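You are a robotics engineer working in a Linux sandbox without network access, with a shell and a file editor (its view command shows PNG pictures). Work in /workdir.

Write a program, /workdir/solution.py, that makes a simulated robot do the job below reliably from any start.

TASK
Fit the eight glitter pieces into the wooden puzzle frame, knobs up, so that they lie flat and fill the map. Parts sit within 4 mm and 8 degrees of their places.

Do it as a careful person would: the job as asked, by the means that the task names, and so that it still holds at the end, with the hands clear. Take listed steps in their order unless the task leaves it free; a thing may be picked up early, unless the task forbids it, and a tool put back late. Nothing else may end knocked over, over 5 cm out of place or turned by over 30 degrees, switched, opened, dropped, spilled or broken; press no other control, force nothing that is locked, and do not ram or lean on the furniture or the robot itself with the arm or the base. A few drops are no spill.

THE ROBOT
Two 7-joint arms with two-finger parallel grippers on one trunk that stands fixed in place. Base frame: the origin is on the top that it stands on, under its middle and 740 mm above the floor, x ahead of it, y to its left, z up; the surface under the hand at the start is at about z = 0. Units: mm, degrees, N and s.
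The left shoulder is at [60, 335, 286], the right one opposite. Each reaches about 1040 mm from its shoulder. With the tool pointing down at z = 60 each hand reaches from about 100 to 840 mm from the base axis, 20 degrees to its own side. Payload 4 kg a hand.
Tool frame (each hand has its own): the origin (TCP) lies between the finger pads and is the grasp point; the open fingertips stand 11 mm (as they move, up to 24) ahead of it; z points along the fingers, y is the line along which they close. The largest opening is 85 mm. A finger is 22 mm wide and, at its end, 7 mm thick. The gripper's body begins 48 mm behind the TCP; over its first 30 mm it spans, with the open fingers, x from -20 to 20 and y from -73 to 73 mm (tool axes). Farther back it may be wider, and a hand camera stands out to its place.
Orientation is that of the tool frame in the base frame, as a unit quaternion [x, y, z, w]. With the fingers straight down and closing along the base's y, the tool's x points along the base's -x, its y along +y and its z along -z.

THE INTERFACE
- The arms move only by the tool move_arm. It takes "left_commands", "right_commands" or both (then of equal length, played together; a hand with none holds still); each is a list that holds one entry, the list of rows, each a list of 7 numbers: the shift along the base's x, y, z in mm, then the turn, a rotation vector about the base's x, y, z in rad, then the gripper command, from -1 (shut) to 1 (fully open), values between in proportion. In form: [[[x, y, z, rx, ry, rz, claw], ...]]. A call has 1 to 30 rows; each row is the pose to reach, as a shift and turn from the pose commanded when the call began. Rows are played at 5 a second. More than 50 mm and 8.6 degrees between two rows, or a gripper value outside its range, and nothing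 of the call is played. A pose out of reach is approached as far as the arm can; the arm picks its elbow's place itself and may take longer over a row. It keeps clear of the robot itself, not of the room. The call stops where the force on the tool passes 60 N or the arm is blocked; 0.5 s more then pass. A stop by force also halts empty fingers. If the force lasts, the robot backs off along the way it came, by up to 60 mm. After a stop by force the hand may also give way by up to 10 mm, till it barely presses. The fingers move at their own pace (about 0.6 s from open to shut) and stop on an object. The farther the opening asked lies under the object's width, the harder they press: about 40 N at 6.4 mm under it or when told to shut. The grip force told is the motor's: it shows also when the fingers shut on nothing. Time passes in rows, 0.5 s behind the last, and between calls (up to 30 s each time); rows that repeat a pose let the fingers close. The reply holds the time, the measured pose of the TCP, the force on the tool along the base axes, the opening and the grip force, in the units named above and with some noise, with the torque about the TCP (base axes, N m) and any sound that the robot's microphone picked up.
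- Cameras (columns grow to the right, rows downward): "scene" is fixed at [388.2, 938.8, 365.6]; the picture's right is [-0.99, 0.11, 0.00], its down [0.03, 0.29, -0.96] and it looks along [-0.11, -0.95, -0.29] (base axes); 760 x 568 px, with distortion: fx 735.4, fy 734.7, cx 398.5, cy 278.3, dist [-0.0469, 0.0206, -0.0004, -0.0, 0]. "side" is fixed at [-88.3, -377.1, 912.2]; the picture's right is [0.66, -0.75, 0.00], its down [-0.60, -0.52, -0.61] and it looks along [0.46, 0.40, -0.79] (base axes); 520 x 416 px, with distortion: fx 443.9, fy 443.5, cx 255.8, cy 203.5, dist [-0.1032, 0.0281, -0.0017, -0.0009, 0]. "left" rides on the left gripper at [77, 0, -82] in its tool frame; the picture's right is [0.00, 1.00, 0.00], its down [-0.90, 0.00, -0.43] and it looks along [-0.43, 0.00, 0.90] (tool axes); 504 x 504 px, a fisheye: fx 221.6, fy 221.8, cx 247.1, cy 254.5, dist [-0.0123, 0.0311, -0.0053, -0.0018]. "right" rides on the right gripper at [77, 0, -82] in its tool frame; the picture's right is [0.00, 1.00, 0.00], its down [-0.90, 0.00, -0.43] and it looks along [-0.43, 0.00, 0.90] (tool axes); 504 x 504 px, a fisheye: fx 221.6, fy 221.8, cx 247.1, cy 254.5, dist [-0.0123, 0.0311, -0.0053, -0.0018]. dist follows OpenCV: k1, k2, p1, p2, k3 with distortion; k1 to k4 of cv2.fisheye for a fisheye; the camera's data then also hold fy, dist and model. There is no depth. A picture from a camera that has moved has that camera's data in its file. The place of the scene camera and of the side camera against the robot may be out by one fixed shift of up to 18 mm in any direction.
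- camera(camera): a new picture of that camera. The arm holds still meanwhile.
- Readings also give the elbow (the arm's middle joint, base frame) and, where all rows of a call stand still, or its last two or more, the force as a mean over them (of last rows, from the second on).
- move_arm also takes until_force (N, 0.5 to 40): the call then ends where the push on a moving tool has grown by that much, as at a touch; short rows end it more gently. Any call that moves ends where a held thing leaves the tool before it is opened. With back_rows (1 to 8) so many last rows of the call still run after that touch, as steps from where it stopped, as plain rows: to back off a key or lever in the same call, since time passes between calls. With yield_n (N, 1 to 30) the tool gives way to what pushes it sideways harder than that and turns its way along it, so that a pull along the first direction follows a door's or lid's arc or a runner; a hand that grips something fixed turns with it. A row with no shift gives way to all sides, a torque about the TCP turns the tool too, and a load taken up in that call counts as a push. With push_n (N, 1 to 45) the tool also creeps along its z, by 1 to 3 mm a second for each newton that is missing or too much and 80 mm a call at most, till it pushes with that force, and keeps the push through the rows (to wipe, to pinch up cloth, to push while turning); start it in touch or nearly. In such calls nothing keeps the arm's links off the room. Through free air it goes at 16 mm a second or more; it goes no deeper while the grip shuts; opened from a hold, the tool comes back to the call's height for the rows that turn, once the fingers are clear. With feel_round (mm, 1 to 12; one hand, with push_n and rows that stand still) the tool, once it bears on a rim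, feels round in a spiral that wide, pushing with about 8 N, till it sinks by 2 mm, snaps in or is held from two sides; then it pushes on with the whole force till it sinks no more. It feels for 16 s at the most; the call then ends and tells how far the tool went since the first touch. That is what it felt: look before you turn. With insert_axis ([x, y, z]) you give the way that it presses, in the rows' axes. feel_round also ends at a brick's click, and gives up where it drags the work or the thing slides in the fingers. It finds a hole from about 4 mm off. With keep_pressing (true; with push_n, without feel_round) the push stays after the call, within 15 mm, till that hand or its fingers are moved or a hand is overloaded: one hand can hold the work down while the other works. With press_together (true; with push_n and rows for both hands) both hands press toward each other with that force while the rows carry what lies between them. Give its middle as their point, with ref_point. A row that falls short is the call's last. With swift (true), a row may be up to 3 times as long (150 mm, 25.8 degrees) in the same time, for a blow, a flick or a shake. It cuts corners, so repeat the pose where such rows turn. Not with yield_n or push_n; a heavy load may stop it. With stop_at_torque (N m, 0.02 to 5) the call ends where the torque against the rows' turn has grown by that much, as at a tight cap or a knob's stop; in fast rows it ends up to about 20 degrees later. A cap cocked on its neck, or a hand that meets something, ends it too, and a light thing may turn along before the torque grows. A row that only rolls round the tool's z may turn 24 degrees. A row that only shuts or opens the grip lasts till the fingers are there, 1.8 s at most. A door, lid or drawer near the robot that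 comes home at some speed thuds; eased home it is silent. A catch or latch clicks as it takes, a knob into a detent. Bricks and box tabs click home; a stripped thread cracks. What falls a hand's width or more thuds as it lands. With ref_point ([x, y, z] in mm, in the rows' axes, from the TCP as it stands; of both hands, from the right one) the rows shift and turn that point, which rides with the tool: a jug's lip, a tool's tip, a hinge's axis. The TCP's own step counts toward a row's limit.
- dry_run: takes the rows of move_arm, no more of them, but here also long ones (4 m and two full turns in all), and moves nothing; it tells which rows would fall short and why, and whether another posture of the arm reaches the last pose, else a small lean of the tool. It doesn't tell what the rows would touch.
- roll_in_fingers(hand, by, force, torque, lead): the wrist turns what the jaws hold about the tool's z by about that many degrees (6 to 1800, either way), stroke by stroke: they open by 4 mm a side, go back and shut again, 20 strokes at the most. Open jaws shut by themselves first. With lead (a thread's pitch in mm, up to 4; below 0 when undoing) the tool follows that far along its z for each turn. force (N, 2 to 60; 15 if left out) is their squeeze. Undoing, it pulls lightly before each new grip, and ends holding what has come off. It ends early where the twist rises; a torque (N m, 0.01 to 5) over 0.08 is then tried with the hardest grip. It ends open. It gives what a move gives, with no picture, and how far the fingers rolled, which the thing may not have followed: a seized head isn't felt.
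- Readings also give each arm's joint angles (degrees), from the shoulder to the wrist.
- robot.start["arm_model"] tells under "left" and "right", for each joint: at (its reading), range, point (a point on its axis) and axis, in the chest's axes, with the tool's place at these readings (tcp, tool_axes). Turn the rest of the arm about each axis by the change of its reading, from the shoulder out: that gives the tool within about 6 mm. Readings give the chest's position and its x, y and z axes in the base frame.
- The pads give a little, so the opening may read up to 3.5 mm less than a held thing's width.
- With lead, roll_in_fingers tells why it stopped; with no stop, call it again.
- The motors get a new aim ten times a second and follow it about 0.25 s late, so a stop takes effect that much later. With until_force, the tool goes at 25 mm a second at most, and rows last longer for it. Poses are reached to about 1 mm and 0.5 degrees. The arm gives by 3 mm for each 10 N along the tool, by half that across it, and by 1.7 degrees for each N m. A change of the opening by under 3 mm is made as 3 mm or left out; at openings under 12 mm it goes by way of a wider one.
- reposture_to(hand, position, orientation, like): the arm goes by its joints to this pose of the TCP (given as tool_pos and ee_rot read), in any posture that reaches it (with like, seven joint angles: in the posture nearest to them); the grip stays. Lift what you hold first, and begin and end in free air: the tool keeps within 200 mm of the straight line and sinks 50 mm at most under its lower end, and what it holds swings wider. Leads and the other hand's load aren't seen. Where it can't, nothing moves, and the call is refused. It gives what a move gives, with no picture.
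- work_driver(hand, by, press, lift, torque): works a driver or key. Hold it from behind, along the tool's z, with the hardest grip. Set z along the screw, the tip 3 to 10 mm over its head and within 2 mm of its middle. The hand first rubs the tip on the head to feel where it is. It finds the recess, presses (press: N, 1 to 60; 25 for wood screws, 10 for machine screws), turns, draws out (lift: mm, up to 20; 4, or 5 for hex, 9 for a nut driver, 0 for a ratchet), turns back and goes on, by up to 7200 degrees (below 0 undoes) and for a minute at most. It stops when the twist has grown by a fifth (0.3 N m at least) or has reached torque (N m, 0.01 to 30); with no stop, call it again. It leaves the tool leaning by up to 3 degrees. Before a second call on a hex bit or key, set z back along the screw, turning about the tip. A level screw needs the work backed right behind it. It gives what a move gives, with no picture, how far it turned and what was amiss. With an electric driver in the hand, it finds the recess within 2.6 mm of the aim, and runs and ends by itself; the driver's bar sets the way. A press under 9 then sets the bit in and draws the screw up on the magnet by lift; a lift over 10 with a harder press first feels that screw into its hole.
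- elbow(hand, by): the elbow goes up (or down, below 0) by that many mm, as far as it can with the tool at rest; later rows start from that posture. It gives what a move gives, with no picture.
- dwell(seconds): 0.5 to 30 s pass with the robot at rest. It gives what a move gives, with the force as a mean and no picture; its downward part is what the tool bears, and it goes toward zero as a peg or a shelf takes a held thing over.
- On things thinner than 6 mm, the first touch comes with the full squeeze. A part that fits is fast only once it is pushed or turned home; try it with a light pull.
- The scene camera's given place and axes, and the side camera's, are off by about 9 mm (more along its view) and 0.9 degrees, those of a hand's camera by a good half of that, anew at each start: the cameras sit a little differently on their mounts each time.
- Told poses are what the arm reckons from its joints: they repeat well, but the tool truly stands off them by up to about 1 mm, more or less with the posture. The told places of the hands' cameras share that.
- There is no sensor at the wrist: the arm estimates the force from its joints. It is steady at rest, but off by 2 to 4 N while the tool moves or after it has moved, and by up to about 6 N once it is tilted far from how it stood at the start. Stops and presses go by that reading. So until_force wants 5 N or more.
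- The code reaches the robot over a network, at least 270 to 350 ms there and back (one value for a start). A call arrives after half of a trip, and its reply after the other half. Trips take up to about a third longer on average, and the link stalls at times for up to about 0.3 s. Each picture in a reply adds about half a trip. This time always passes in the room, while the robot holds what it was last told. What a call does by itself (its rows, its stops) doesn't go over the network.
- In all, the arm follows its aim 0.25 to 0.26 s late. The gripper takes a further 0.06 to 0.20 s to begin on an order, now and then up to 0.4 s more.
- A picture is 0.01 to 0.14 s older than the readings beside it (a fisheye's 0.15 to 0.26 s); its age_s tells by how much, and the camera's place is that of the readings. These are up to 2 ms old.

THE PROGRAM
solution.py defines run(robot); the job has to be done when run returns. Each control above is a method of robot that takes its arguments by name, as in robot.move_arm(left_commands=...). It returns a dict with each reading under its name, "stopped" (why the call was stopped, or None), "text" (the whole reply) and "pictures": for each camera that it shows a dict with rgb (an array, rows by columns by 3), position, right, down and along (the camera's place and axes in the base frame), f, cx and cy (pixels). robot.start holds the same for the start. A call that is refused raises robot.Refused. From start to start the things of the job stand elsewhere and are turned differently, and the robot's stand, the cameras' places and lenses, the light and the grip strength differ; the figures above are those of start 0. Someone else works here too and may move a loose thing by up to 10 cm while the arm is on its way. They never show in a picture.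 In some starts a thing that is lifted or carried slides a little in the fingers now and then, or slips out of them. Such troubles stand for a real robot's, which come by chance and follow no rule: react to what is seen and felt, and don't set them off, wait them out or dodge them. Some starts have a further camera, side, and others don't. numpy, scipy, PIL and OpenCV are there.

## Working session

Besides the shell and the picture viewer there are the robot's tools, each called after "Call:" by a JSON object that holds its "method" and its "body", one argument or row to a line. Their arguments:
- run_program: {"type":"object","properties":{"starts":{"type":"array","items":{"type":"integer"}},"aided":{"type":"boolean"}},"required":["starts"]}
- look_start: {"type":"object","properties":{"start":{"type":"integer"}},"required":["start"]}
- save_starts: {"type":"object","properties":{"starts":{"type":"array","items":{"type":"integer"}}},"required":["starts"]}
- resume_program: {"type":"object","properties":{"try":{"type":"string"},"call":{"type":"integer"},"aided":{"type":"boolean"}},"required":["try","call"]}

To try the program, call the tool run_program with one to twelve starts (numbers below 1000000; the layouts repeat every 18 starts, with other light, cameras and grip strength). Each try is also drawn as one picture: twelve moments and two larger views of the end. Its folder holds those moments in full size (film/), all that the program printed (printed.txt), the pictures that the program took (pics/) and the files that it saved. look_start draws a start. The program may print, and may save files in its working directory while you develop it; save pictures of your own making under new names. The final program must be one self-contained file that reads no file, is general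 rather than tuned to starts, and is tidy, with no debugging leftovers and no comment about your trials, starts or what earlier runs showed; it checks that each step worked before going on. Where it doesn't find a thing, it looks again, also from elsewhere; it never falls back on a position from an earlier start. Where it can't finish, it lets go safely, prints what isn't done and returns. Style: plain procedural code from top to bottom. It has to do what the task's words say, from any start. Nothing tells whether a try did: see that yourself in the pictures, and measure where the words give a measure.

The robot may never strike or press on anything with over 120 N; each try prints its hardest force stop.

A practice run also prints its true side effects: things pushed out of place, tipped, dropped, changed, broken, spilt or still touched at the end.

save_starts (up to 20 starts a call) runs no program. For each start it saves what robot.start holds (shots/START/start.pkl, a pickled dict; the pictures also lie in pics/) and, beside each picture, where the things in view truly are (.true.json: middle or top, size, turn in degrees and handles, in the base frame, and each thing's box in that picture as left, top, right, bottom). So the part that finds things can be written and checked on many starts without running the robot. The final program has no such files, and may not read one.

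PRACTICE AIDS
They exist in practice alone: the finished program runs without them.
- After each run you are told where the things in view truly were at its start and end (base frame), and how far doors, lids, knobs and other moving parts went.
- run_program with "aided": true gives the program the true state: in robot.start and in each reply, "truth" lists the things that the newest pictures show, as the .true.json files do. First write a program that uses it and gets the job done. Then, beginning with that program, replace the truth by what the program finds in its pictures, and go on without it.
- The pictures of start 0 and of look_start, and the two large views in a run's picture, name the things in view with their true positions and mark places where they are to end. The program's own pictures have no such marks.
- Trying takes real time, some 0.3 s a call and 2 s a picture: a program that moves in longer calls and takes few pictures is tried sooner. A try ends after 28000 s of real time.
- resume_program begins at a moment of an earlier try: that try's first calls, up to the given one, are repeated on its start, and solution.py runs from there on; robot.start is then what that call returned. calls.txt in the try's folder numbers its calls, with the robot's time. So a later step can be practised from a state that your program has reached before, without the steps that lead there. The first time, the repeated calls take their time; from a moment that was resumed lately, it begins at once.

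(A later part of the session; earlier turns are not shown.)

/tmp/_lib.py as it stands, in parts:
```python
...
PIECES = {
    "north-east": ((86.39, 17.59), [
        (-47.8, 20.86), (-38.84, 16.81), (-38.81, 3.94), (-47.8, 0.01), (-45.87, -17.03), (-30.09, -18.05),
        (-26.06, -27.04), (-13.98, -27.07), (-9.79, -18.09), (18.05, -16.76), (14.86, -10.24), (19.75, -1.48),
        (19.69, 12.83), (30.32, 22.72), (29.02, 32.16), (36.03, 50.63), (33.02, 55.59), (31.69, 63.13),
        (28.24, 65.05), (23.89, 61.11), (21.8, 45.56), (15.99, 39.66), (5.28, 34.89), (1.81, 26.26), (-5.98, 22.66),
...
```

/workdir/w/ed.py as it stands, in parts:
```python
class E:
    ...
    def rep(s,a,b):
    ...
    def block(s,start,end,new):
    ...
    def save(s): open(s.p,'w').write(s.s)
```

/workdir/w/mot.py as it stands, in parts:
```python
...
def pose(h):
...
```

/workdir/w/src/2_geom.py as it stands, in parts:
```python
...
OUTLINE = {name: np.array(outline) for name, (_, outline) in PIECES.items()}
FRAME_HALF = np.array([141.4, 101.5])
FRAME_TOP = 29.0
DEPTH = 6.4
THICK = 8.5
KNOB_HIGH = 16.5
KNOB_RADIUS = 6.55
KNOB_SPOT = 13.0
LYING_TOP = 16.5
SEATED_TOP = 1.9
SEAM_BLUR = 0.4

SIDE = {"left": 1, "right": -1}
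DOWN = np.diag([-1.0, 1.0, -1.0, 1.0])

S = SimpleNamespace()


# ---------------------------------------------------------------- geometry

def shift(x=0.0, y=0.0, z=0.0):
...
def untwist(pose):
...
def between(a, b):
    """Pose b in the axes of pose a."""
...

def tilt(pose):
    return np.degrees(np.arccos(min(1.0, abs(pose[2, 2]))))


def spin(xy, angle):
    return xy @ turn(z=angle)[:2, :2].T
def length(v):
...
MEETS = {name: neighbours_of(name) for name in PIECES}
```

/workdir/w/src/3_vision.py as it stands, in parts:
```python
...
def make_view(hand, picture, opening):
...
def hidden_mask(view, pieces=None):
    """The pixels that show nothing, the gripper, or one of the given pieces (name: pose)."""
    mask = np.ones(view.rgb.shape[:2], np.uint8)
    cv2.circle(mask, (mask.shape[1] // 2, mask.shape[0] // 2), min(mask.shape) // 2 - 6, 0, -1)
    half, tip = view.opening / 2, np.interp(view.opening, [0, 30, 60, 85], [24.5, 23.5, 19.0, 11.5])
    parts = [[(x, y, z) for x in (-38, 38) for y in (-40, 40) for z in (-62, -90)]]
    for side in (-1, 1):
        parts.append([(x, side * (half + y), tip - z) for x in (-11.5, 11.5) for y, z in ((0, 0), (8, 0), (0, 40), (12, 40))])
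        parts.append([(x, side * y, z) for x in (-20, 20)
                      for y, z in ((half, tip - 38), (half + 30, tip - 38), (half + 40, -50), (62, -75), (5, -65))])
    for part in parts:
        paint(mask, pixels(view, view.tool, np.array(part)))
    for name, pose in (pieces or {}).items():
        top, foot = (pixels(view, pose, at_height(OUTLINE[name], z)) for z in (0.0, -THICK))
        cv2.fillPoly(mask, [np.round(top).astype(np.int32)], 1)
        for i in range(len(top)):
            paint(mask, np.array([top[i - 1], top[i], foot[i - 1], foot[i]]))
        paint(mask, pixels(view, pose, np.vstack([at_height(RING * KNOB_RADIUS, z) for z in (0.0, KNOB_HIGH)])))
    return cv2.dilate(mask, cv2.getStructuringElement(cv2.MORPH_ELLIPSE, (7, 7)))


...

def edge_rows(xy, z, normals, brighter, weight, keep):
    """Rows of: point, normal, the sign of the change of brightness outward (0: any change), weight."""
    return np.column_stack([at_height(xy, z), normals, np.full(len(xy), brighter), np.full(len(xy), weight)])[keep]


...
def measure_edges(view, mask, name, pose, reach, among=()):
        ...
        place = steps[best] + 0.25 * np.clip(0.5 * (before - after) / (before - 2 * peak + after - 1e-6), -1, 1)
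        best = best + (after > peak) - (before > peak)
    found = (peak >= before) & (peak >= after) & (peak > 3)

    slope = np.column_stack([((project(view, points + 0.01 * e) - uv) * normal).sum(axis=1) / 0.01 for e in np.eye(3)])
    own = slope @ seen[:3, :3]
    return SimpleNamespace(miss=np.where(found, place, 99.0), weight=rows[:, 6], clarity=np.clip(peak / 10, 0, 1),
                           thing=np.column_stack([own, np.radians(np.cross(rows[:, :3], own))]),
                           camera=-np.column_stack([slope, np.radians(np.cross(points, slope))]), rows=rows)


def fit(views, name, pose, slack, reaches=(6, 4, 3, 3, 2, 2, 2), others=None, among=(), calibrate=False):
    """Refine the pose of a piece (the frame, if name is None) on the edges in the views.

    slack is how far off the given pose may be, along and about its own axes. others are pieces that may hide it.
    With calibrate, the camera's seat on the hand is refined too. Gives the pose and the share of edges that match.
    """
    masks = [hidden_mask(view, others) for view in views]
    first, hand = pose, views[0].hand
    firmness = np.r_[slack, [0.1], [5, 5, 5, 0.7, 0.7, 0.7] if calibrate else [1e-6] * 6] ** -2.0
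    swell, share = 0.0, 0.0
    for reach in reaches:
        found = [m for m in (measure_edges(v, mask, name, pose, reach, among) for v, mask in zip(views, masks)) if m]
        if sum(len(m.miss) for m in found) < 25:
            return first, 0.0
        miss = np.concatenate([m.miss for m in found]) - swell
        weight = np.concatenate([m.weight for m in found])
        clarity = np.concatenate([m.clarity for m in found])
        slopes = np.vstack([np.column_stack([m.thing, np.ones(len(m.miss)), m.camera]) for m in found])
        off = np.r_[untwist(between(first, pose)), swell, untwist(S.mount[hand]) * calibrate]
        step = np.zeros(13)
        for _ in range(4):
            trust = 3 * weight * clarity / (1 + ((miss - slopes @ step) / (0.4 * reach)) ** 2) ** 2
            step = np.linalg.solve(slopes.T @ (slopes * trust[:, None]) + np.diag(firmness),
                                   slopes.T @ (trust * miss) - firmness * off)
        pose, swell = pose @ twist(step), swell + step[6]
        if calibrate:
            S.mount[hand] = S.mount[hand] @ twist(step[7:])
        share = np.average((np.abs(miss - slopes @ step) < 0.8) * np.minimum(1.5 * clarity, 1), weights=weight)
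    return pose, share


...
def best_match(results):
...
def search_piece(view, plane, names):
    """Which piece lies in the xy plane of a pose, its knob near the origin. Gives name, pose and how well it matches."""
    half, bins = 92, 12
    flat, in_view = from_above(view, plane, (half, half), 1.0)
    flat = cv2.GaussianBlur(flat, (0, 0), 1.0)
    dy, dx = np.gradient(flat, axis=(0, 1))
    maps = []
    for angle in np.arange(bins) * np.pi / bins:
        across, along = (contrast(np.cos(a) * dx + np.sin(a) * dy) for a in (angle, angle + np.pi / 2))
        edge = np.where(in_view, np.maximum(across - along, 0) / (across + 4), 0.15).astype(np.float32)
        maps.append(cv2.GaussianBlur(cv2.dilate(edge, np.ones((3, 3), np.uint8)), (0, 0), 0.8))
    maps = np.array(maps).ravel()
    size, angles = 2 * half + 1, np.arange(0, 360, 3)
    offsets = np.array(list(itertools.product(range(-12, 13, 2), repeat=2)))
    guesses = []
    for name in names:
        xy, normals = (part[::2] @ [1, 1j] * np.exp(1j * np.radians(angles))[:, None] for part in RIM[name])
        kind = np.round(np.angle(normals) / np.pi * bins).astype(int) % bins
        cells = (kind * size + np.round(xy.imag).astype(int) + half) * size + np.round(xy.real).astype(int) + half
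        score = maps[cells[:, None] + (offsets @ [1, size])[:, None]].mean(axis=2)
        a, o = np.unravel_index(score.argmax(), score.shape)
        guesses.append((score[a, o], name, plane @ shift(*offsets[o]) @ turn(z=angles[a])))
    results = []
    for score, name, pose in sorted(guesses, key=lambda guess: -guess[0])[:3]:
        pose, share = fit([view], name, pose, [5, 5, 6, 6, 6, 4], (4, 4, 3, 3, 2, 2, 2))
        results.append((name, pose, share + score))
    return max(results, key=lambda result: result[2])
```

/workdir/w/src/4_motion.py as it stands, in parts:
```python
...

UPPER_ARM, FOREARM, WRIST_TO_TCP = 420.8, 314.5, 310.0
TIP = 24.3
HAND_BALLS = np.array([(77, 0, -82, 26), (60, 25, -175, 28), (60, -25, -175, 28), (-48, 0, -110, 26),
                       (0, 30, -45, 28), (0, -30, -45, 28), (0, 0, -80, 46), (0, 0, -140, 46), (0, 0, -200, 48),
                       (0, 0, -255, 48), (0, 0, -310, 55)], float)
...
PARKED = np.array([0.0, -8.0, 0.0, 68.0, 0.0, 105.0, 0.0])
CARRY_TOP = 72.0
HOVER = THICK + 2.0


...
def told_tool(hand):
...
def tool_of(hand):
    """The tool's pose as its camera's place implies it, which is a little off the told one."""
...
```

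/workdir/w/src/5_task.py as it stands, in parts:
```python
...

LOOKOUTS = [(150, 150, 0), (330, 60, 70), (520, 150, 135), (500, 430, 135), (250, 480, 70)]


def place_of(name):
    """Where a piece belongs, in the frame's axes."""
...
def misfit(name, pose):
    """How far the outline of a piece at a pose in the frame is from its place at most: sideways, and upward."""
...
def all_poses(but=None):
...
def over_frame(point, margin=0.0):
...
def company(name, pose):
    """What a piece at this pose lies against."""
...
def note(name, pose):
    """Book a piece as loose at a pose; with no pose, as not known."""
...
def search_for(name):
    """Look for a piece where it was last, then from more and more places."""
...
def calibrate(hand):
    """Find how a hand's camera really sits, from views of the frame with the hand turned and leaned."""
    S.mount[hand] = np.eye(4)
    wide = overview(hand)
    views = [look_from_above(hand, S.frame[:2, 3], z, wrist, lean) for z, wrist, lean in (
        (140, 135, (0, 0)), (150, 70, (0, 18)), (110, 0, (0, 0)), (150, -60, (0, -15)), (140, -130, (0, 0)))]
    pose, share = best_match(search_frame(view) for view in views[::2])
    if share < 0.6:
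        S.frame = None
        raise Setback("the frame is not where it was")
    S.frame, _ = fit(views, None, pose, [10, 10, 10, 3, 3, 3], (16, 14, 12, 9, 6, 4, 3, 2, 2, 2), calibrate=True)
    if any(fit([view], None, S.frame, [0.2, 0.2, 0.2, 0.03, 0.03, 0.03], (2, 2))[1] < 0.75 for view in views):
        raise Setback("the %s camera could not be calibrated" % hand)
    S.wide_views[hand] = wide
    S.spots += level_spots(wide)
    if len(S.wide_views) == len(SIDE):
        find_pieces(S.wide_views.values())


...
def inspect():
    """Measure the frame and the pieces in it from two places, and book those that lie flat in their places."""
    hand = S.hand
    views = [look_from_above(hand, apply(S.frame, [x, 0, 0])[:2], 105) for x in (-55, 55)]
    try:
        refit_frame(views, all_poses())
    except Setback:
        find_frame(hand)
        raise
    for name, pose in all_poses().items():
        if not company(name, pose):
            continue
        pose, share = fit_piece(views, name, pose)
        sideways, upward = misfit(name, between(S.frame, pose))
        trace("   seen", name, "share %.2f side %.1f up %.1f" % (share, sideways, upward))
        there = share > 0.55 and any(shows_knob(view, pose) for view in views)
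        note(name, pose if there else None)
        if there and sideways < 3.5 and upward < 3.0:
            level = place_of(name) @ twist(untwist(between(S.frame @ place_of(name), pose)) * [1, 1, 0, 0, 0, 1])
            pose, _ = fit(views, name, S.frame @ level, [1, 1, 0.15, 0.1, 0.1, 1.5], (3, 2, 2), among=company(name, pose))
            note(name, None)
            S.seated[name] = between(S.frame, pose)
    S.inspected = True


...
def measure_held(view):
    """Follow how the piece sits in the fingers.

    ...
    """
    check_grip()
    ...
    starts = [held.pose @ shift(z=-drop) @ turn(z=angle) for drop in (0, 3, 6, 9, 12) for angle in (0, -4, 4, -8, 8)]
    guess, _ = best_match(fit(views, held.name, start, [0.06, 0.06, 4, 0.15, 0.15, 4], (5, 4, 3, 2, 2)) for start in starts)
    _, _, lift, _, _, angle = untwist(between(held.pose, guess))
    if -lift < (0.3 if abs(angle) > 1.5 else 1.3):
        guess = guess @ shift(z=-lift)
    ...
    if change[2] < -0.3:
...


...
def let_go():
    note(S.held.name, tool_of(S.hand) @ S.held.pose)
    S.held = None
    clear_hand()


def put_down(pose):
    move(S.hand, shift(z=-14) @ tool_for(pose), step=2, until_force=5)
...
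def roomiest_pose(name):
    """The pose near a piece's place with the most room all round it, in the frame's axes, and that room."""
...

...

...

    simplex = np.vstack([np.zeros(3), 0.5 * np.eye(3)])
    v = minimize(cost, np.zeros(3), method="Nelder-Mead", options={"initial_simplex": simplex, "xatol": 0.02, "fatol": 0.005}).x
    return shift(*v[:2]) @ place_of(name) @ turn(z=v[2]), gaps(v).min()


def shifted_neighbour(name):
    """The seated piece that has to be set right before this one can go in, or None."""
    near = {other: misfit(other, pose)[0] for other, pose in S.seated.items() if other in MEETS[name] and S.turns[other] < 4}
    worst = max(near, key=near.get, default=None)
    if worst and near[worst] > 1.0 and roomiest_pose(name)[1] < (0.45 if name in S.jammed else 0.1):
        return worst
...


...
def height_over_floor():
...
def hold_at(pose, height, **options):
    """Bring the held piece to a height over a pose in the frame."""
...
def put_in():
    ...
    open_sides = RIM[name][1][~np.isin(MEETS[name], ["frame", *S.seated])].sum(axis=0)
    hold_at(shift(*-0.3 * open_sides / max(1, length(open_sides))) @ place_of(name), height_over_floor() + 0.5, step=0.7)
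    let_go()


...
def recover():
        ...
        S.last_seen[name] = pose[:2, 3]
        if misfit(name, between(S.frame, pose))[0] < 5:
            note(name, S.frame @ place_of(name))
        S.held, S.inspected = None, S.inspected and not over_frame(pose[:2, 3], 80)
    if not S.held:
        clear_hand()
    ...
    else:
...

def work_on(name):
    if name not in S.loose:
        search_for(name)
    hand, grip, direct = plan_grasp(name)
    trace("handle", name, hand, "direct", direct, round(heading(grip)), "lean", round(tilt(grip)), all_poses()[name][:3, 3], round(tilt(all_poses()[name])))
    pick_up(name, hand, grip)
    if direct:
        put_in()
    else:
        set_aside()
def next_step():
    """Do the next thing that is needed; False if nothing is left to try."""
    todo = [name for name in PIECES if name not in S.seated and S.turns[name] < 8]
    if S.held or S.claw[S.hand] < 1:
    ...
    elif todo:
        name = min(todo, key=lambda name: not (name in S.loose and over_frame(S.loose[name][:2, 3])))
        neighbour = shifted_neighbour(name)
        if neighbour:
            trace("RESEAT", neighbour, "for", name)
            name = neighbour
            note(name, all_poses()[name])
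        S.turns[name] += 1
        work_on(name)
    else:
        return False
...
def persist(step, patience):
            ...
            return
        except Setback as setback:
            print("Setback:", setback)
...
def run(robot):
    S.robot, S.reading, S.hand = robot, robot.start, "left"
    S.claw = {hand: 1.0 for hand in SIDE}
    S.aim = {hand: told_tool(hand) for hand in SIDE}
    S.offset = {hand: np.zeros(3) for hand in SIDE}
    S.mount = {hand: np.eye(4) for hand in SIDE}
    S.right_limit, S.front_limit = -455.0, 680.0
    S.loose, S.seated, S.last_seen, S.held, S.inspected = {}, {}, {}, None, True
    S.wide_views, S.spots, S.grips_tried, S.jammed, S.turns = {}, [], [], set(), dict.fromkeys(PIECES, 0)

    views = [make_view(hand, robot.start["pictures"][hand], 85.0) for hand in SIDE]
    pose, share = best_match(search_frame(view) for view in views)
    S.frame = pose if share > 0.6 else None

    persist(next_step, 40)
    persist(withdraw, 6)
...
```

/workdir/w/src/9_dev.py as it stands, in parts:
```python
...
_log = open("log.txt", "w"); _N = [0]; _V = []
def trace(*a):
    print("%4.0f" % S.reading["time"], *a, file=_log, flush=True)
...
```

```bash
cd /workdir; ls runs | tail -30; grep -v "   fit \|swing" runs/011_start30/log.txt | awk '$1>=330 && $1<=800' | grep -v "move pick_up\|move rise\|move clear_hand\|move feel_in\|move put_in" | cut -c1-190 | head -90; cat w/exp_drop.py
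```

```text
004_start0
004_start9
005_start9
006_start0
006_start11
006_start14
007_start11
008_start11
009_start0
009_start11
010_start18
010_start19
010_start20
010_start21
010_start22
010_start23
010_start24
010_start25
010_start26
010_start27
010_start28
010_start29
011_start22
011_start29
011_start30
011_start31
011_start32
011_start33
011_start34
011_start35
 343    seen south-east share 0.93 side 0.3 up 0.4
 343    seen north-east share 0.98 side 0.7 up -0.1
 343 seated {'seast': [0.0, -0.0, -0.3], 'neast': [-0.4, 0.2, -0.3]}
 343 handle lakes left direct True -60 lean 0 [ 171.63 -255.2    13.89] 2
 352 REFUSED 0 [ 182.85 -347.95  115.17]
 361 REFUSED 1 [ 182.85 -347.95  115.17]
 369 REFUSED 1 [ 182.85 -347.95  115.17]
 379 REFUSED 2 [ 182.85 -347.95  115.17]
 379 SETBACK the left arm finds no way to a pose
 379 handle lakes left direct True 10 lean 0 [ 171.63 -255.2    13.89] 2
 415    held 0.91 drop 0.6 [ 0.3  -0.05 -0.05  0.15 -0.1  -0.01] 12.8
 423 EXP drop lakes knob [82.19  7.42] [ 350.63 -139.02   86.1 ]
 428 SETBACK dropped on purpose
 443    seen south-east share 0.74 side 0.7 up 0.1
 443    seen north-east share 0.74 side 0.7 up -0.8
 443 seated {'seast': [-0.5, -0.4, 0.0]}
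 447 found lakes 1.31 [ 340.86 -141.3    51.3 ] 24 True
 576 found north-east 1.33 [ 361.71 -143.03   30.06] 1 False
 576 handle north-east right direct True 90 lean 0 [ 361.71 -143.03   30.06] 1
 603 SETBACK the right arm stopped: stopped in row 1 (right hand): the held thing left the tool; the commanded pose is now the measured one
 609 handle north-east left direct True 90 lean 0 [ 360.59 -142.88   29.81] 1
 634 SETBACK the left arm stopped: stopped in row 4 (left hand): the force on the tool changed by as much as was asked; the commanded pose now lies on the row's line, as far along as the too
 638 SETBACK the left arm stopped: stopped in row 4 (left hand): the held thing left the tool; the commanded pose is now the measured one
 643 handle north-east left direct True -80 lean 0 [ 360.23 -141.79   30.88] 1
 668 SETBACK the left arm stopped: stopped in row 4 (left hand): the force on the tool changed by as much as was asked; the commanded pose now lies on the row's line, as far along as the too
 674 handle north-east left direct True 90 lean 0 [ 360.5  -142.16   31.55] 0
 699 SETBACK the left arm stopped: stopped in row 4 (left hand): the force on the tool changed by as much as was asked; the commanded pose now lies on the row's line, as far along as the too
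 705 handle north-east left direct True -80 lean 0 [ 360.19 -142.37   31.71] 1
 730 SETBACK the left arm stopped: stopped in row 4 (left hand): the force on the tool changed by as much as was asked; the commanded pose now lies on the row's line, as far along as the too
 736 handle north-east right direct True 90 lean 0 [ 360.47 -142.41   31.57] 0
 762 SETBACK the right arm stopped: stopped in row 4 (right hand): the force on the tool changed by as much as was asked; the commanded pose now lies on the row's line, as far along as the t
 766 SETBACK the right arm stopped: stopped in row 4 (right hand): the held thing left the tool; the commanded pose is now the measured one
 770 handle lakes left direct True -100 lean 0 [ 340.86 -141.3    51.3 ] 24
 786 SETBACK the lakes piece is not where it was
 786 handle lakes left direct True 100 lean 0 [ 336.3  -131.83   51.  ] 19


# ---- experiment: let pieces fall at awkward places once each
_put_in = put_in
_rng = np.random.default_rng()
_dropped = set()
def put_in():
    name, hand = S.held.name, S.hand
    k = list(PIECES).index(name)
    if name in _dropped:
        return _put_in()
    _dropped.add(name)
    for _ in range(200):
        kind = ["edge", "edge", "knob", "place", "edge", "knob", "any", "place"][k]
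        if kind == "edge":
            p = BORDER[0][_rng.integers(len(BORDER[0]))] + _rng.uniform(-12, 12, 2)
        elif kind == "knob":
            p = HOME[list(S.seated)[_rng.integers(len(S.seated))]] + _rng.uniform(-22, 22, 2)
        elif kind == "place":
            p = HOME[name] + _rng.uniform(-2, 2, 2)
        else:
            p = _rng.uniform(-1, 1, 2) * FRAME_HALF
        pose = S.frame @ shift(*p, CARRY_TOP - FRAME_TOP + (0 if kind == "place" else 15)) @ turn(z=0 if kind == "place" else _rng.uniform(-40, 40))
        if posture(hand, tool_for(pose))[0] < 4:
            break
    travel(hand, tool_for(pose))
    trace("EXP drop", name, kind, p, pose[:3, 3])
    set_opening(hand, 30); S.robot.dwell(seconds=1); set_opening(hand, 0)
    raise Setback("dropped on purpose")
```

```bash
cd /workdir/w; cat ed.py; cp -r src src_v3; awk 'length>120{print FILENAME": "FNR": "length}' src/[0-5]_*.py; grep -n "trace(" src/[0-5]_*.py | cut -c1-150
```

```text
class E:
    def __init__(s,p): s.p='/workdir/w/src/'+p; s.s=open(s.p).read()
    def rep(s,a,b):
        assert s.s.count(a)==1,(s.s.count(a),a)
        s.s=s.s.replace(a,b)
    def block(s,start,end,new):
        i=s.s.index(start); j=s.s.index(end,i) if end else len(s.s)
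        s.s=s.s[:i]+new+s.s[j:]
    def save(s): open(s.p,'w').write(s.s)
src/3_vision.py: 49: 126
src/3_vision.py: 239: 121
src/5_task.py: 179: 122
src/5_task.py: 311: 124
src/5_task.py: 395: 128
src/5_task.py: 401: 125
src/5_task.py: 464: 121
src/5_task.py: 496: 156
src/5_task.py: 516: 133
src/4_motion.py:188:                trace("REFUSED", len(route), tool[:3, 3])
src/5_task.py:74:            trace("found", name, round(match, 2), pose[:3, 3], round(tilt(pose)), leaning)
src/5_task.py:174:        trace("   seen", name, "share %.2f side %.1f up %.1f" % (share, sideways, upward))
src/5_task.py:317:    trace("   held %.2f drop %.1f" % (share, -lift), change, view.opening)
src/5_task.py:319:        trace("SLID")
src/5_task.py:442:        trace("touch", S.held.name, k, "height", round(height_over_floor(), 2),
src/5_task.py:446:            trace("felt", untwist(between(S.frame @ aim, tool_of(S.hand) @ S.held.pose)), S.reading["stopped"])
src/5_task.py:455:    trace("room", round(room, 2), untwist(between(place_of(name), aim)))
src/5_task.py:496:    trace("handle", name, hand, "direct", direct, round(heading(grip)), "lean", round(tilt(grip)), all_poses()[name][:3, 3], round(t
src/5_task.py:513:        trace("mount", S.hand, untwist(S.mount[S.hand]), untwist(S.frame), S.offset)
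src/5_task.py:516:        trace("seated", {n[:1] + n[-4:]: untwist(between(place_of(n), p))[[0, 1, 5]].round(1).tolist() for n, p in S.seated.items()}
src/5_task.py:521:            trace("RESEAT", neighbour, "for", name)
src/5_task.py:547:            trace("SETBACK", setback)
```

```bash
cd /workdir/w; cat > e40.py <<'EOF'
from ed import E
e=E('2_geom.py')
e.block('FRAME_HALF = ','# ---------------------------------------------------------------- geometry','''FRAME_HALF = np.array([141.4, 101.5])
FRAME_TOP = 29.0        # height of the frame's top over the base, before it is measured
DEPTH = 6.4             # of the recess
THICK = 8.5             # of a piece
KNOB_HIGH = 16.5
KNOB_RADIUS = 6.55
KNOB_SPOT = 13.0        # height over its foot at which a knob shows as a spot
LYING_TOP = 16.5        # height of a piece's top when it lies on the work board
SEATED_TOP = 1.9        # height of a piece's top over the frame's when it is in
SEAM_BLUR = 0.4         # how far the dark seam between two pieces seems to reach over their edges

SIDE = {"left": 1, "right": -1}
DOWN = np.diag([-1.0, 1.0, -1.0, 1.0])

S = SimpleNamespace()   # what is known of robot and puzzle; see run()


''')
e.save()

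e=E('3_vision.py')
e.rep('''        parts.append([(x, side * (half + y), tip - z) for x in (-11.5, 11.5) for y, z in ((0, 0), (8, 0), (0, 40), (12, 40))])
''','''        parts.append([(x, side * (half + y), tip - z) for x in (-11.5, 11.5)
                      for y, z in ((0, 0), (8, 0), (0, 40), (12, 40))])
''')
e.rep('np.column_stack([slope, np.radians(np.cross(points, slope))]), rows=rows)','np.column_stack([slope, np.radians(np.cross(points, slope))]))')
e.rep('"""Which piece lies in the xy plane of a pose, its knob near the origin. Gives name, pose and how well it matches."""',
      '"""Which piece lies in the xy plane of a pose, its knob near the origin: its name, pose and match."""')
e.save()

e=E('4_motion.py')
e.rep('''UPPER_ARM, FOREARM, WRIST_TO_TCP = 420.8, 314.5, 310.0
TIP = 24.3
HAND_BALLS''','''UPPER_ARM, FOREARM, WRIST_TO_TCP = 420.8, 314.5, 310.0
TIP = 24.3              # how far the nearly shut fingers reach beyond the TCP
# Hand and fingers as balls (x, y, z, radius) in the tool's axes; the robot's stands as rods (end, end, radius).
HAND_BALLS''')
e.rep('''CARRY_TOP = 72.0
HOVER = THICK + 2.0
''','''CARRY_TOP = 72.0        # height of a piece's top while it is carried
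HOVER = THICK + 2.0     # height of a piece over the recess's floor at which it clears its neighbours
''')
e.save()

e=E('5_task.py')
e.rep('''LOOKOUTS = [(150, 150, 0), (330, 60, 70), (520, 150, 135), (500, 430, 135), (250, 480, 70)]
''','''# Places from which to search the table: x, y to the hand's own side, and the angle of the last joint.
LOOKOUTS = [(150, 150, 0), (330, 60, 70), (520, 150, 135), (500, 430, 135), (250, 480, 70)]
MOST_TURNS = 8          # how often one piece is tried
''')
e.rep('''            pose, _ = fit(views, name, S.frame @ level, [1, 1, 0.15, 0.1, 0.1, 1.5], (3, 2, 2), among=company(name, pose))
''','''            pose, _ = fit(views, name, S.frame @ level, [1, 1, 0.15, 0.1, 0.1, 1.5], (3, 2, 2),
                          among=company(name, pose))
''')
e.rep('''    guess, _ = best_match(fit(views, held.name, start, [0.06, 0.06, 4, 0.15, 0.15, 4], (5, 4, 3, 2, 2)) for start in starts)
''','''    guess, _ = best_match(fit(views, held.name, start, [0.06, 0.06, 4, 0.15, 0.15, 4], (5, 4, 3, 2, 2))
                          for start in starts)
''')
e.rep('''    trace("   held %.2f drop %.1f" % (share, -lift), change, view.opening)
    if change[2] < -0.3:
        trace("SLID")
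''','''    trace("   held %.2f drop %.1f" % (share, -lift), change, view.opening, "SLID" * bool(change[2] < -0.3))
''')
e.rep('''    simplex = np.vstack([np.zeros(3), 0.5 * np.eye(3)])
    v = minimize(cost, np.zeros(3), method="Nelder-Mead", options={"initial_simplex": simplex, "xatol": 0.02, "fatol": 0.005}).x
''','''    options = {"initial_simplex": np.vstack([np.zeros(3), 0.5 * np.eye(3)]), "xatol": 0.02, "fatol": 0.005}
    v = minimize(cost, np.zeros(3), method="Nelder-Mead", options=options).x
''')
e.rep('''    near = {other: misfit(other, pose)[0] for other, pose in S.seated.items() if other in MEETS[name] and S.turns[other] < 4}
''','''    near = {other: misfit(other, pose)[0] for other, pose in S.seated.items()
            if other in MEETS[name] and S.turns[other] < MOST_TURNS / 2}
''')
e.rep('''        trace("touch", S.held.name, k, "height", round(height_over_floor(), 2),
              untwist(between(S.frame @ aim, tool_of(S.hand) @ S.held.pose)), S.reading[S.hand + "_contact_force"])
''','''        trace("touch", S.held.name, k, "height", round(height_over_floor(), 2), untwist(between(S.frame @ aim, tool_of(S.hand) @ S.held.pose)), S.reading[S.hand + "_contact_force"])
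''')
e.rep('''def put_in():
    name, hand = S.held.name, S.hand
    aim, room = roomiest_pose(name)
    trace("room", round(room, 2), untwist(between(place_of(name), aim)))
''','''def put_in():
    """Fit the held piece in, and leave it a little away from its empty neighbouring places."""
    name, hand = S.held.name, S.hand
    aim, _ = roomiest_pose(name)
    trace("room", round(_, 2), untwist(between(place_of(name), aim)))
''')
e.rep('''    hold_at(shift(*-0.3 * open_sides / max(1, length(open_sides))) @ place_of(name), height_over_floor() + 0.5, step=0.7)
''','''    snug = shift(*-0.3 * open_sides / max(1, length(open_sides))) @ place_of(name)
    hold_at(snug, height_over_floor() + 0.5, step=0.7)
''')
e.rep('''        if misfit(name, between(S.frame, pose))[0] < 5:
            note(name, S.frame @ place_of(name))
        S.held, S.inspected = None, S.inspected and not over_frame(pose[:2, 3], 80)
''','''        S.held = None
        if misfit(name, between(S.frame, pose))[0] < 5:
            note(name, S.frame @ place_of(name))
            S.inspected = False
''')
e.rep('''def work_on(name):
    if name not in S.loose:
        search_for(name)
''','''def first_on_frame(otherwise):
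    """The uppermost of the pieces that lie loose on the frame; it may cover others, so it has to go first."""
    on_frame = [name for name, pose in S.loose.items() if over_frame(pose[:2, 3]) and S.turns[name] < MOST_TURNS]
    return max(on_frame, key=lambda name: S.loose[name][2, 3], default=otherwise)


def work_on(name):
    """Take a piece to its place, or to a spot where it can be gripped better."""
    S.turns[name] += 1
    if name not in S.loose:
        search_for(name)
        name = first_on_frame(name)
''')
e.rep('S.turns[name] < 8]','S.turns[name] < MOST_TURNS]')
e.rep('''        name = min(todo, key=lambda name: not (name in S.loose and over_frame(S.loose[name][:2, 3])))
        neighbour = shifted_neighbour(name)
        if neighbour:
            trace("RESEAT", neighbour, "for", name)
            name = neighbour
            note(name, all_poses()[name])
        S.turns[name] += 1
        work_on(name)
''','''        name = first_on_frame(todo[0])
        neighbour = None if first_on_frame(None) and name not in S.jammed else shifted_neighbour(name)
        if neighbour:
            trace("RESEAT", neighbour, "for", name)
            note(neighbour, all_poses()[neighbour])
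        work_on(neighbour or name)
''')
e.rep('''        except Setback as setback:''','''        except (Setback, S.robot.Refused) as setback:''')
e.block('    S.robot, S.reading, S.hand = robot','    views = [make_view(hand, robot.start','''    S.robot, S.reading, S.hand = robot, robot.start, "left"
    S.claw = {hand: 1.0 for hand in SIDE}
    S.aim = {hand: told_tool(hand) for hand in SIDE}
    S.offset = {hand: np.zeros(3) for hand in SIDE}     # from the told tool pose to the one that the camera implies
    S.mount = {hand: np.eye(4) for hand in SIDE}        # how each hand's camera sits off its told place
    S.right_limit, S.front_limit = -455.0, 680.0        # the hands stay inside; widened where pieces lie farther out
    S.loose = {}                                        # name: pose in the base frame
    S.seated = {}                                       # name: pose in the puzzle frame
    S.last_seen = {}                                    # name: x, y
    S.held, S.inspected = None, True
    S.wide_views, S.spots = {}, []                      # an overview from each calibrated hand; level places in them
    S.grips_tried, S.jammed, S.turns = [], set(), dict.fromkeys(PIECES, 0)

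''')
e.save()
EOF
python3 e40.py; grep -n "neighbour = " -B3 -A6 src/5_task.py
```

```text
530-        trace("seated", {n[:1] + n[-4:]: untwist(between(place_of(n), p))[[0, 1, 5]].round(1).tolist() for n, p in S.seated.items()})
531-    elif todo:
532-        name = first_on_frame(todo[0])
533:        neighbour = None if first_on_frame(None) and name not in S.jammed else shifted_neighbour(name)
534-        if neighbour:
535-            trace("RESEAT", neighbour, "for", name)
536-            note(neighbour, all_poses()[neighbour])
537-        work_on(neighbour or name)
538-    else:
539-        return False
```

```bash
cd /workdir/w; cat > e41.py <<'EOF'
from ed import E
e=E('5_task.py')
e.rep('def first_on_frame(otherwise):','def first_on_frame():')
e.rep('default=otherwise)','default=None)')
e.rep('''    S.turns[name] += 1
    if name not in S.loose:
        search_for(name)
        name = first_on_frame(name)
''','''    S.turns[name] += 1
    if name in S.seated:
        trace("RESEAT", name)
        note(name, all_poses()[name])
    elif name not in S.loose:
        search_for(name)
        name = first_on_frame() or name
''')
e.rep('''    if direct:
        put_in()
''','''    if direct and not shifted_neighbour(name):
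        put_in()
''')
e.rep('"""Take a piece to its place, or to a spot where it can be gripped better."""','"""Take a piece to its place; set it aside if it needs another grip or its place isn\'t ready."""')
e.block('        name = first_on_frame(todo[0])','    else:\n        return False','''        work_on(first_on_frame() or shifted_neighbour(todo[0]) or todo[0])
''')
e.save()
EOF
python3 e41.py
cat > clean.sh <<'EOF'
cat /workdir/w/src/[0-5]_*.py | grep -v '^ *trace(' > /workdir/solution.py; python3 -m py_compile /workdir/solution.py
EOF
sh clean.sh; awk 'length>120{print FILENAME": "FNR": "length}' ../solution.py; grep -n "trace\|DEV" ../solution.py
cat > unused.py <<'EOF'
import ast,collections,builtins
src=open('/workdir/solution.py').read(); t=ast.parse(src)
loads=collections.Counter(n.id for n in ast.walk(t) if isinstance(n,ast.Name) and isinstance(n.ctx,ast.Load))
top=set()
for n in t.body:
    if isinstance(n,(ast.FunctionDef,ast.ClassDef)): top.add(n.name)
    elif isinstance(n,ast.Assign):
        for x in ast.walk(n.targets[0]):
            if isinstance(x,ast.Name): top.add(x.id)
    elif isinstance(n,(ast.Import,ast.ImportFrom)):
        for a in n.names: top.add(a.asname or a.name)
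print('unused top',[n for n in top if not loads[n]])
for f in t.body:
    if isinstance(f,ast.FunctionDef):
        st={n.id for n in ast.walk(f) if isinstance(n,ast.Name) and isinstance(n.ctx,ast.Store)}|{n.arg for n in ast.walk(f) if isinstance(n,ast.arg)}|{n.name for n in ast.walk(f) if isinstance(n,(ast.FunctionDef,ast.ExceptHandler)) and n is not f and n.name}
        ld={n.id for n in ast.walk(f) if isinstance(n,ast.Name) and isinstance(n.ctx,ast.Load)}
        if st-ld-{'_'}: print(f.name,'unused',st-ld-{'_'})
        und=ld-st-top-set(dir(builtins))
        if und: print(f.name,'undefined',und)
        if st&top: print(f.name,'shadows',st&top)
at=collections.Counter((n.attr,type(n.ctx).__name__) for n in ast.walk(t) if isinstance(n,ast.Attribute) and isinstance(n.value,ast.Name) and n.value.id=='S')
print([a for a,c in at if c=='Store' and not at[(a,'Load')]],[a for a,c in at if c=='Load' and not at[(a,'Store')]])
EOF
python3 unused.py; wc ../solution.py
```

```text
unused top ['tilt', 'run']
edge_rows shadows {'keep'}
fit shadows {'calibrate'}
[] []
 1232  7512 57126 ../solution.py
```

```bash
cd /workdir/w; cat > e42.py <<'EOF'
from ed import E
e=E('2_geom.py')
e.rep('''def tilt(pose):
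    return np.degrees(np.arccos(min(1.0, abs(pose[2, 2]))))


''','')
e.save()
e=E('9_dev.py')
e.rep('def trace(*a):','def tilt(pose):\n    return np.degrees(np.arccos(min(1.0, abs(pose[2, 2]))))\ndef trace(*a):')
e.save()
e=E('3_vision.py')
e.rep('brighter, weight, keep):','brighter, weight, chosen):')
e.rep('np.full(len(xy), weight)])[keep]','np.full(len(xy), weight)])[chosen]')
e.rep('among=(), calibrate=False):','among=(), with_mount=False):')
e.rep("With calibrate, the camera's seat on the hand is refined too. Gives the pose and the share of edges that match.","With with_mount, the camera's seat on the hand is refined too. Gives the pose and the share of edges that match.")
e.rep('0.7, 0.7, 0.7] if calibrate else','0.7, 0.7, 0.7] if with_mount else')
e.rep('untwist(S.mount[hand]) * calibrate]','untwist(S.mount[hand]) * with_mount]')
e.rep('        if calibrate:\n','        if with_mount:\n')
e.s=e.s.replace('with_mount','camera_too').replace("With camera_too, the camera's seat on the hand is refined too.","With camera_too, the camera's seat on the hand is refined.")
e.save()
e=E('5_task.py')
e.rep('calibrate=True)','camera_too=True)')
e.save()
EOF
python3 e42.py; sh clean.sh; python3 unused.py; awk 'length>120{print FILENAME": "FNR": "length}' ../solution.py; cp ../solution.py clean_v4.py
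sed -e 's/\["edge", "edge", "knob", "place", "edge", "knob", "any", "place"\]/["edge", "knob", "knob", "place", "knob", "knob", "any", "knob"]/' exp_drop.py > src/8_exp.py; sh build.sh; grep -n '"edge", "knob"' ../solution.py
```

```text
unused top ['run']
[] []
1254:        kind = ["edge", "knob", "knob", "place", "knob", "knob", "any", "knob"][k]
```

Call:
{"method": "run_program", "body": {
  "starts": [30,36,37,38,39,40]
}}

```text
start 30: the program ran to its end; ended at 1159 s after 617 calls; force stops 0; side effects: none; picture: runs/012_start30/film.png
truly, at the start (base frame, mm): puzzle frame middle [341.0, -56.0, 19.0], turned -89.0 degrees; puzzle piece middle [341.0, -383.0, 21.0], turned 83.0 degrees; puzzle piece middle [523.0, 67.0, 21.0], turned 54.0 degrees; puzzle piece middle [302.0, 363.0, 19.0], turned 75.0 degrees; puzzle piece middle [524.0, -147.0, 21.0], turned 68.0 degrees; puzzle piece middle [168.0, -250.0, 13.0], turned 124.0 degrees; puzzle piece middle [442.0, 226.0, 21.0], turned -128.0 degrees; puzzle piece middle [236.0, 185.0, 21.0], turned 36.0 degrees; puzzle piece middle [526.0, -380.0, 21.0], turned -84.0 degrees; work board middle [384.0, -56.0, 4.0], turned -89.0 degrees
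truly, at the end (base frame, mm): puzzle frame middle [341.0, -56.0, 19.0], turned -89.0 degrees; puzzle piece middle [376.0, 37.0, 35.0], turned -89.0 degrees; puzzle piece middle [322.0, 38.0, 35.0], turned -89.0 degrees; puzzle piece middle [370.0, -13.0, 35.0], turned -89.0 degrees; puzzle piece middle [310.0, -15.0, 35.0], turned -89.0 degrees; puzzle piece middle [373.0, -68.0, 35.0], turned -89.0 degrees; puzzle piece middle [306.0, -65.0, 35.0], turned -89.0 degrees; puzzle piece middle [379.0, -136.0, 35.0], turned -89.0 degrees; puzzle piece middle [305.0, -127.0, 35.0], turned -89.0 degrees
Setback: the right arm stopped: stopped (right hand): the held thing left the tool; the commanded pose is now the measured one
Setback: the right arm stopped: stopped (right hand): the held thing left the tool; the commanded pose is now the measured one
Setback: the right arm stopped: stopped (right hand): the held thing left the tool; the commanded pose is now the measured one
Setback: the right arm stopped: stopped (right hand): the held thing left the tool; the commanded pose is now the measured one
Setback: dropped on purpose
Setback: the left arm finds no way to a pose
Setback: dropped on purpose
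Setback: dropped on purpose
Setback: dropped on purpose
Setback: dropped on purpose
Setback: dropped on purpose
Setback: dropped on purpose
All eight pieces lie in the frame.

start 36: the program crashed; ended at 185 s after 79 calls; force stops 0; side effects: map piece8 is still touched; picture: runs/012_start36/film.png
truly, at the start (base frame, mm): puzzle frame middle [250.0, 19.0, 17.0], turned 10.0 degrees; puzzle piece middle [232.0, -313.0, 21.0], turned -85.0 degrees; puzzle piece middle [496.0, 51.0, 21.0], turned 18.0 degrees; puzzle piece middle [296.0, 386.0, 21.0], turned -8.0 degrees; puzzle piece middle [511.0, -74.0, 21.0], turned -151.0 degrees; puzzle piece middle [308.0, -190.0, 21.0], turned -117.0 degrees; puzzle piece middle [467.0, 405.0, 21.0], turned -94.0 degrees; puzzle piece middle [352.0, 246.0, 21.0], turned -61.0 degrees; puzzle piece middle [507.0, -297.0, 21.0], turned -177.0 degrees; work board middle [386.0, 37.0, 4.0], turned -93.0 degrees
truly, at the end (base frame, mm): puzzle frame middle [250.0, 19.0, 17.0], turned 10.0 degrees; puzzle piece middle [232.0, -313.0, 21.0], turned -85.0 degrees; puzzle piece middle [496.0, 51.0, 21.0], turned 18.0 degrees; puzzle piece middle [296.0, 386.0, 21.0], turned -8.0 degrees; puzzle piece middle [511.0, -74.0, 21.0], turned -151.0 degrees; puzzle piece middle [308.0, -190.0, 21.0], turned -117.0 degrees; puzzle piece middle [467.0, 405.0, 21.0], turned -94.0 degrees; puzzle piece middle [94.0, -3.0, 33.0], turned -39.0 degrees; puzzle piece middle [508.0, -297.0, 77.0], turned -177.0 degrees; work board middle [386.0, 37.0, 4.0], turned -93.0 degrees
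Setback: dropped on purpose
Setback: the north-east piece is out of reach
Setback: the north-east piece is out of reach
Setback: the north-east piece is out of reach
Setback: the north-east piece is out of reach
Setback: the north-east piece is out of reach
Setback: the north-east piece is out of reach
Setback: the north-east piece is out of reach
Traceback (most recent call last):
  File "solution.py", line 1308, in run
    _run(robot)
    ~~~~^^^^^^^
  File "solution.py", line 1237, in run
    persist(next_step, 40)
    ~~~~~~~^^^^^^^^^^^^^^^
  File "solution.py", line 1211, in persist
    while step():
          ~~~~^^
  File "solution.py", line 1194, in next_step
    work_on(first_on_frame() or shifted_neighbour(todo[0]) or todo[0])
    ~~~~~~~^^^^^^^^^^^^^^^^^^^^^^^^^^^^^^^^^^^^^^^^^^^^^^^^^^^^^^^^^^^
  File "solution.py", line 1175, in work_on
    put_in()
    ~~~~~~^^
  File "solution.py", line 1258, in put_in
    p = HOME[list(S.seated)[_rng.integers(len(S.seated))]] + _rng.uniform(-22, 22, 2)
                            ~~~~~~~~~~~~~^^^^^^^^^^^^^^^
  File "numpy/random/_generator.pyx", line 677, in numpy.random._generator.Generator.integers
  File "numpy/random/_bounded_integers.pyx", line 1334, in numpy.random._bounded_integers._rand_int64
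ValueError: high <= 0

start 37: the program ran to its end; ended at 1134 s after 593 calls; force stops 0; side effects: none; picture: runs/012_start37/film.png
truly, at the start (base frame, mm): puzzle frame middle [347.0, -58.0, 19.0], turned -90.0 degrees; puzzle piece middle [259.0, -463.0, 21.0], turned 138.0 degrees; puzzle piece middle [509.0, 126.0, 21.0], turned 9.0 degrees; puzzle piece middle [322.0, 331.0, 21.0], turned 46.0 degrees; puzzle piece middle [464.0, -287.0, 21.0], turned 2.0 degrees; puzzle piece middle [223.0, -337.0, 21.0], turned -102.0 degrees; puzzle piece middle [499.0, 365.0, 19.0], turned -7.0 degrees; puzzle piece middle [200.0, 242.0, 19.0], turned 28.0 degrees; puzzle piece middle [504.0, -431.0, 21.0], turned -27.0 degrees; work board middle [390.0, -58.0, 4.0], turned -90.0 degrees
truly, at the end (base frame, mm): puzzle frame middle [347.0, -58.0, 19.0], turned -90.0 degrees; puzzle piece middle [383.0, 34.0, 35.0], turned -89.0 degrees; puzzle piece middle [330.0, 36.0, 35.0], turned -90.0 degrees; puzzle piece middle [376.0, -16.0, 35.0], turned -90.0 degrees; puzzle piece middle [317.0, -17.0, 35.0], turned -90.0 degrees; puzzle piece middle [378.0, -70.0, 35.0], turned -90.0 degrees; puzzle piece middle [311.0, -67.0, 35.0], turned -91.0 degrees; puzzle piece middle [384.0, -139.0, 35.0], turned -90.0 degrees; puzzle piece middle [310.0, -128.0, 35.0], turned -90.0 degrees
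Setback: dropped on purpose
Setback: the south-east piece is not where it was
Setback: dropped on purpose
Setback: dropped on purpose
Setback: dropped on purpose
Setback: dropped on purpose
Setback: dropped on purpose
Setback: dropped on purpose
Setback: dropped on purpose
All eight pieces lie in the frame.

start 38: the program ran to its end; ended at 1342 s after 659 calls; force stops 0; side effects: none; picture: runs/012_start38/film.png
truly, at the start (base frame, mm): puzzle frame middle [214.0, -131.0, 18.0], turned 84.0 degrees; puzzle piece middle [254.0, -524.0, 21.0], turned -170.0 degrees; puzzle piece middle [443.0, 110.0, 21.0], turned 166.0 degrees; puzzle piece middle [260.0, 161.0, 21.0], turned -50.0 degrees; puzzle piece middle [412.0, -21.0, 21.0], turned -169.0 degrees; puzzle piece middle [211.0, -421.0, 21.0], turned 109.0 degrees; puzzle piece middle [336.0, 289.0, 21.0], turned 26.0 degrees; puzzle piece middle [115.0, 100.0, 18.0], turned 27.0 degrees; puzzle piece middle [349.0, -513.0, 21.0], turned -153.0 degrees; work board middle [326.0, -120.0, 4.0], turned -87.0 degrees
truly, at the end (base frame, mm): puzzle frame middle [214.0, -131.0, 18.0], turned 84.0 degrees; puzzle piece middle [169.0, -219.0, 33.0], turned 84.0 degrees; puzzle piece middle [221.0, -227.0, 34.0], turned 84.0 degrees; puzzle piece middle [180.0, -171.0, 33.0], turned 84.0 degrees; puzzle piece middle [239.0, -176.0, 34.0], turned 84.0 degrees; puzzle piece middle [183.0, -116.0, 34.0], turned 84.0 degrees; puzzle piece middle [249.0, -126.0, 35.0], turned 84.0 degrees; puzzle piece middle [185.0, -46.0, 34.0], turned 84.0 degrees; puzzle piece middle [257.0, -65.0, 35.0], turned 84.0 degrees
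Setback: dropped on purpose
Setback: dropped on purpose
Setback: dropped on purpose
Setback: dropped on purpose
Setback: dropped on purpose
Setback: dropped on purpose
Setback: the right arm stopped: stopped (right hand): the held thing left the tool; the commanded pose is now the measured one
Setback: dropped on purpose
Setback: the left arm stopped: stopped in row 3 (left hand): the held thing left the tool; the commanded pose is now the measured one
Setback: dropped on purpose
All eight pieces lie in the frame.

start 39: the program ran to its end; ended at 1179 s after 568 calls; force stops 0; side effects: none; picture: runs/012_start39/film.png
truly, at the start (base frame, mm): puzzle frame middle [275.0, -168.0, 17.0], turned 81.0 degrees; puzzle piece middle [311.0, -427.0, 21.0], turned -44.0 degrees; puzzle piece middle [540.0, 45.0, 21.0], turned -153.0 degrees; puzzle piece middle [246.0, 298.0, 21.0], turned 66.0 degrees; puzzle piece middle [526.0, -310.0, 21.0], turned 82.0 degrees; puzzle piece middle [210.0, -419.0, 20.0], turned 68.0 degrees; puzzle piece middle [448.0, 281.0, 21.0], turned -143.0 degrees; puzzle piece middle [212.0, 117.0, 19.0], turned 22.0 degrees; puzzle piece middle [491.0, -507.0, 21.0], turned 163.0 degrees; work board middle [396.0, -104.0, 4.0], turned -91.0 degrees
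truly, at the end (base frame, mm): puzzle frame middle [275.0, -168.0, 17.0], turned 81.0 degrees; puzzle piece middle [225.0, -255.0, 33.0], turned 81.0 degrees; puzzle piece middle [276.0, -265.0, 34.0], turned 81.0 degrees; puzzle piece middle [240.0, -206.0, 33.0], turned 81.0 degrees; puzzle piece middle [298.0, -215.0, 34.0], turned 81.0 degrees; puzzle piece middle [246.0, -152.0, 33.0], turned 81.0 degrees; puzzle piece middle [312.0, -166.0, 35.0], turned 81.0 degrees; puzzle piece middle [252.0, -83.0, 33.0], turned 81.0 degrees; puzzle piece middle [322.0, -105.0, 35.0], turned 81.0 degrees
Setback: dropped on purpose
Setback: dropped on purpose
Setback: dropped on purpose
Setback: dropped on purpose
Setback: dropped on purpose
Setback: dropped on purpose
Setback: dropped on purpose
Setback: dropped on purpose
All eight pieces lie in the frame.

start 40: the program ran to its end; ended at 1213 s after 591 calls; force stops 1, the hardest at 60 N; side effects: none; picture: runs/012_start40/film.png
truly, at the start (base frame, mm): puzzle frame middle [246.0, -19.0, 19.0], turned -106.0 degrees; puzzle piece middle [151.0, -409.0, 18.0], turned -148.0 degrees; puzzle piece middle [484.0, 118.0, 21.0], turned 32.0 degrees; puzzle piece middle [292.0, 228.0, 21.0], turned 177.0 degrees; puzzle piece middle [463.0, -146.0, 21.0], turned 108.0 degrees; puzzle piece middle [46.0, -175.0, 13.0], turned 96.0 degrees; puzzle piece middle [457.0, 321.0, 21.0], turned 125.0 degrees; puzzle piece middle [138.0, 212.0, 18.0], turned 87.0 degrees; puzzle piece middle [458.0, -474.0, 21.0], turned 145.0 degrees; work board middle [342.0, -74.0, 4.0], turned -89.0 degrees
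truly, at the end (base frame, mm): puzzle frame middle [246.0, -20.0, 19.0], turned -106.0 degrees; puzzle piece middle [306.0, 59.0, 35.0], turned -106.0 degrees; puzzle piece middle [255.0, 76.0, 35.0], turned -106.0 degrees; puzzle piece middle [285.0, 14.0, 35.0], turned -105.0 degrees; puzzle piece middle [228.0, 28.0, 35.0], turned -106.0 degrees; puzzle piece middle [273.0, -40.0, 35.0], turned -105.0 degrees; puzzle piece middle [209.0, -18.0, 35.0], turned -106.0 degrees; puzzle piece middle [259.0, -108.0, 35.0], turned -106.0 degrees; puzzle piece middle [191.0, -77.0, 35.0], turned -106.0 degrees
Setback: the right arm stopped: stopped (right hand): the held thing left the tool; the commanded pose is now the measured one
Setback: dropped on purpose
Setback: the left arm stopped: stopped (left hand): the force on the tool passed its limit at 60 N (the readings are from after the stop); the commanded pose is now the measured one
Setback: dropped on purpose
Setback: dropped on purpose
Setback: the northern plains piece is not where it was
Setback: dropped on purpose
Setback: dropped on purpose
Setback: the right arm stopped: stopped (right hand): the held thing left the tool; the commanded pose is now the measured one
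Setback: dropped on purpose
All eight pieces lie in the frame.
```

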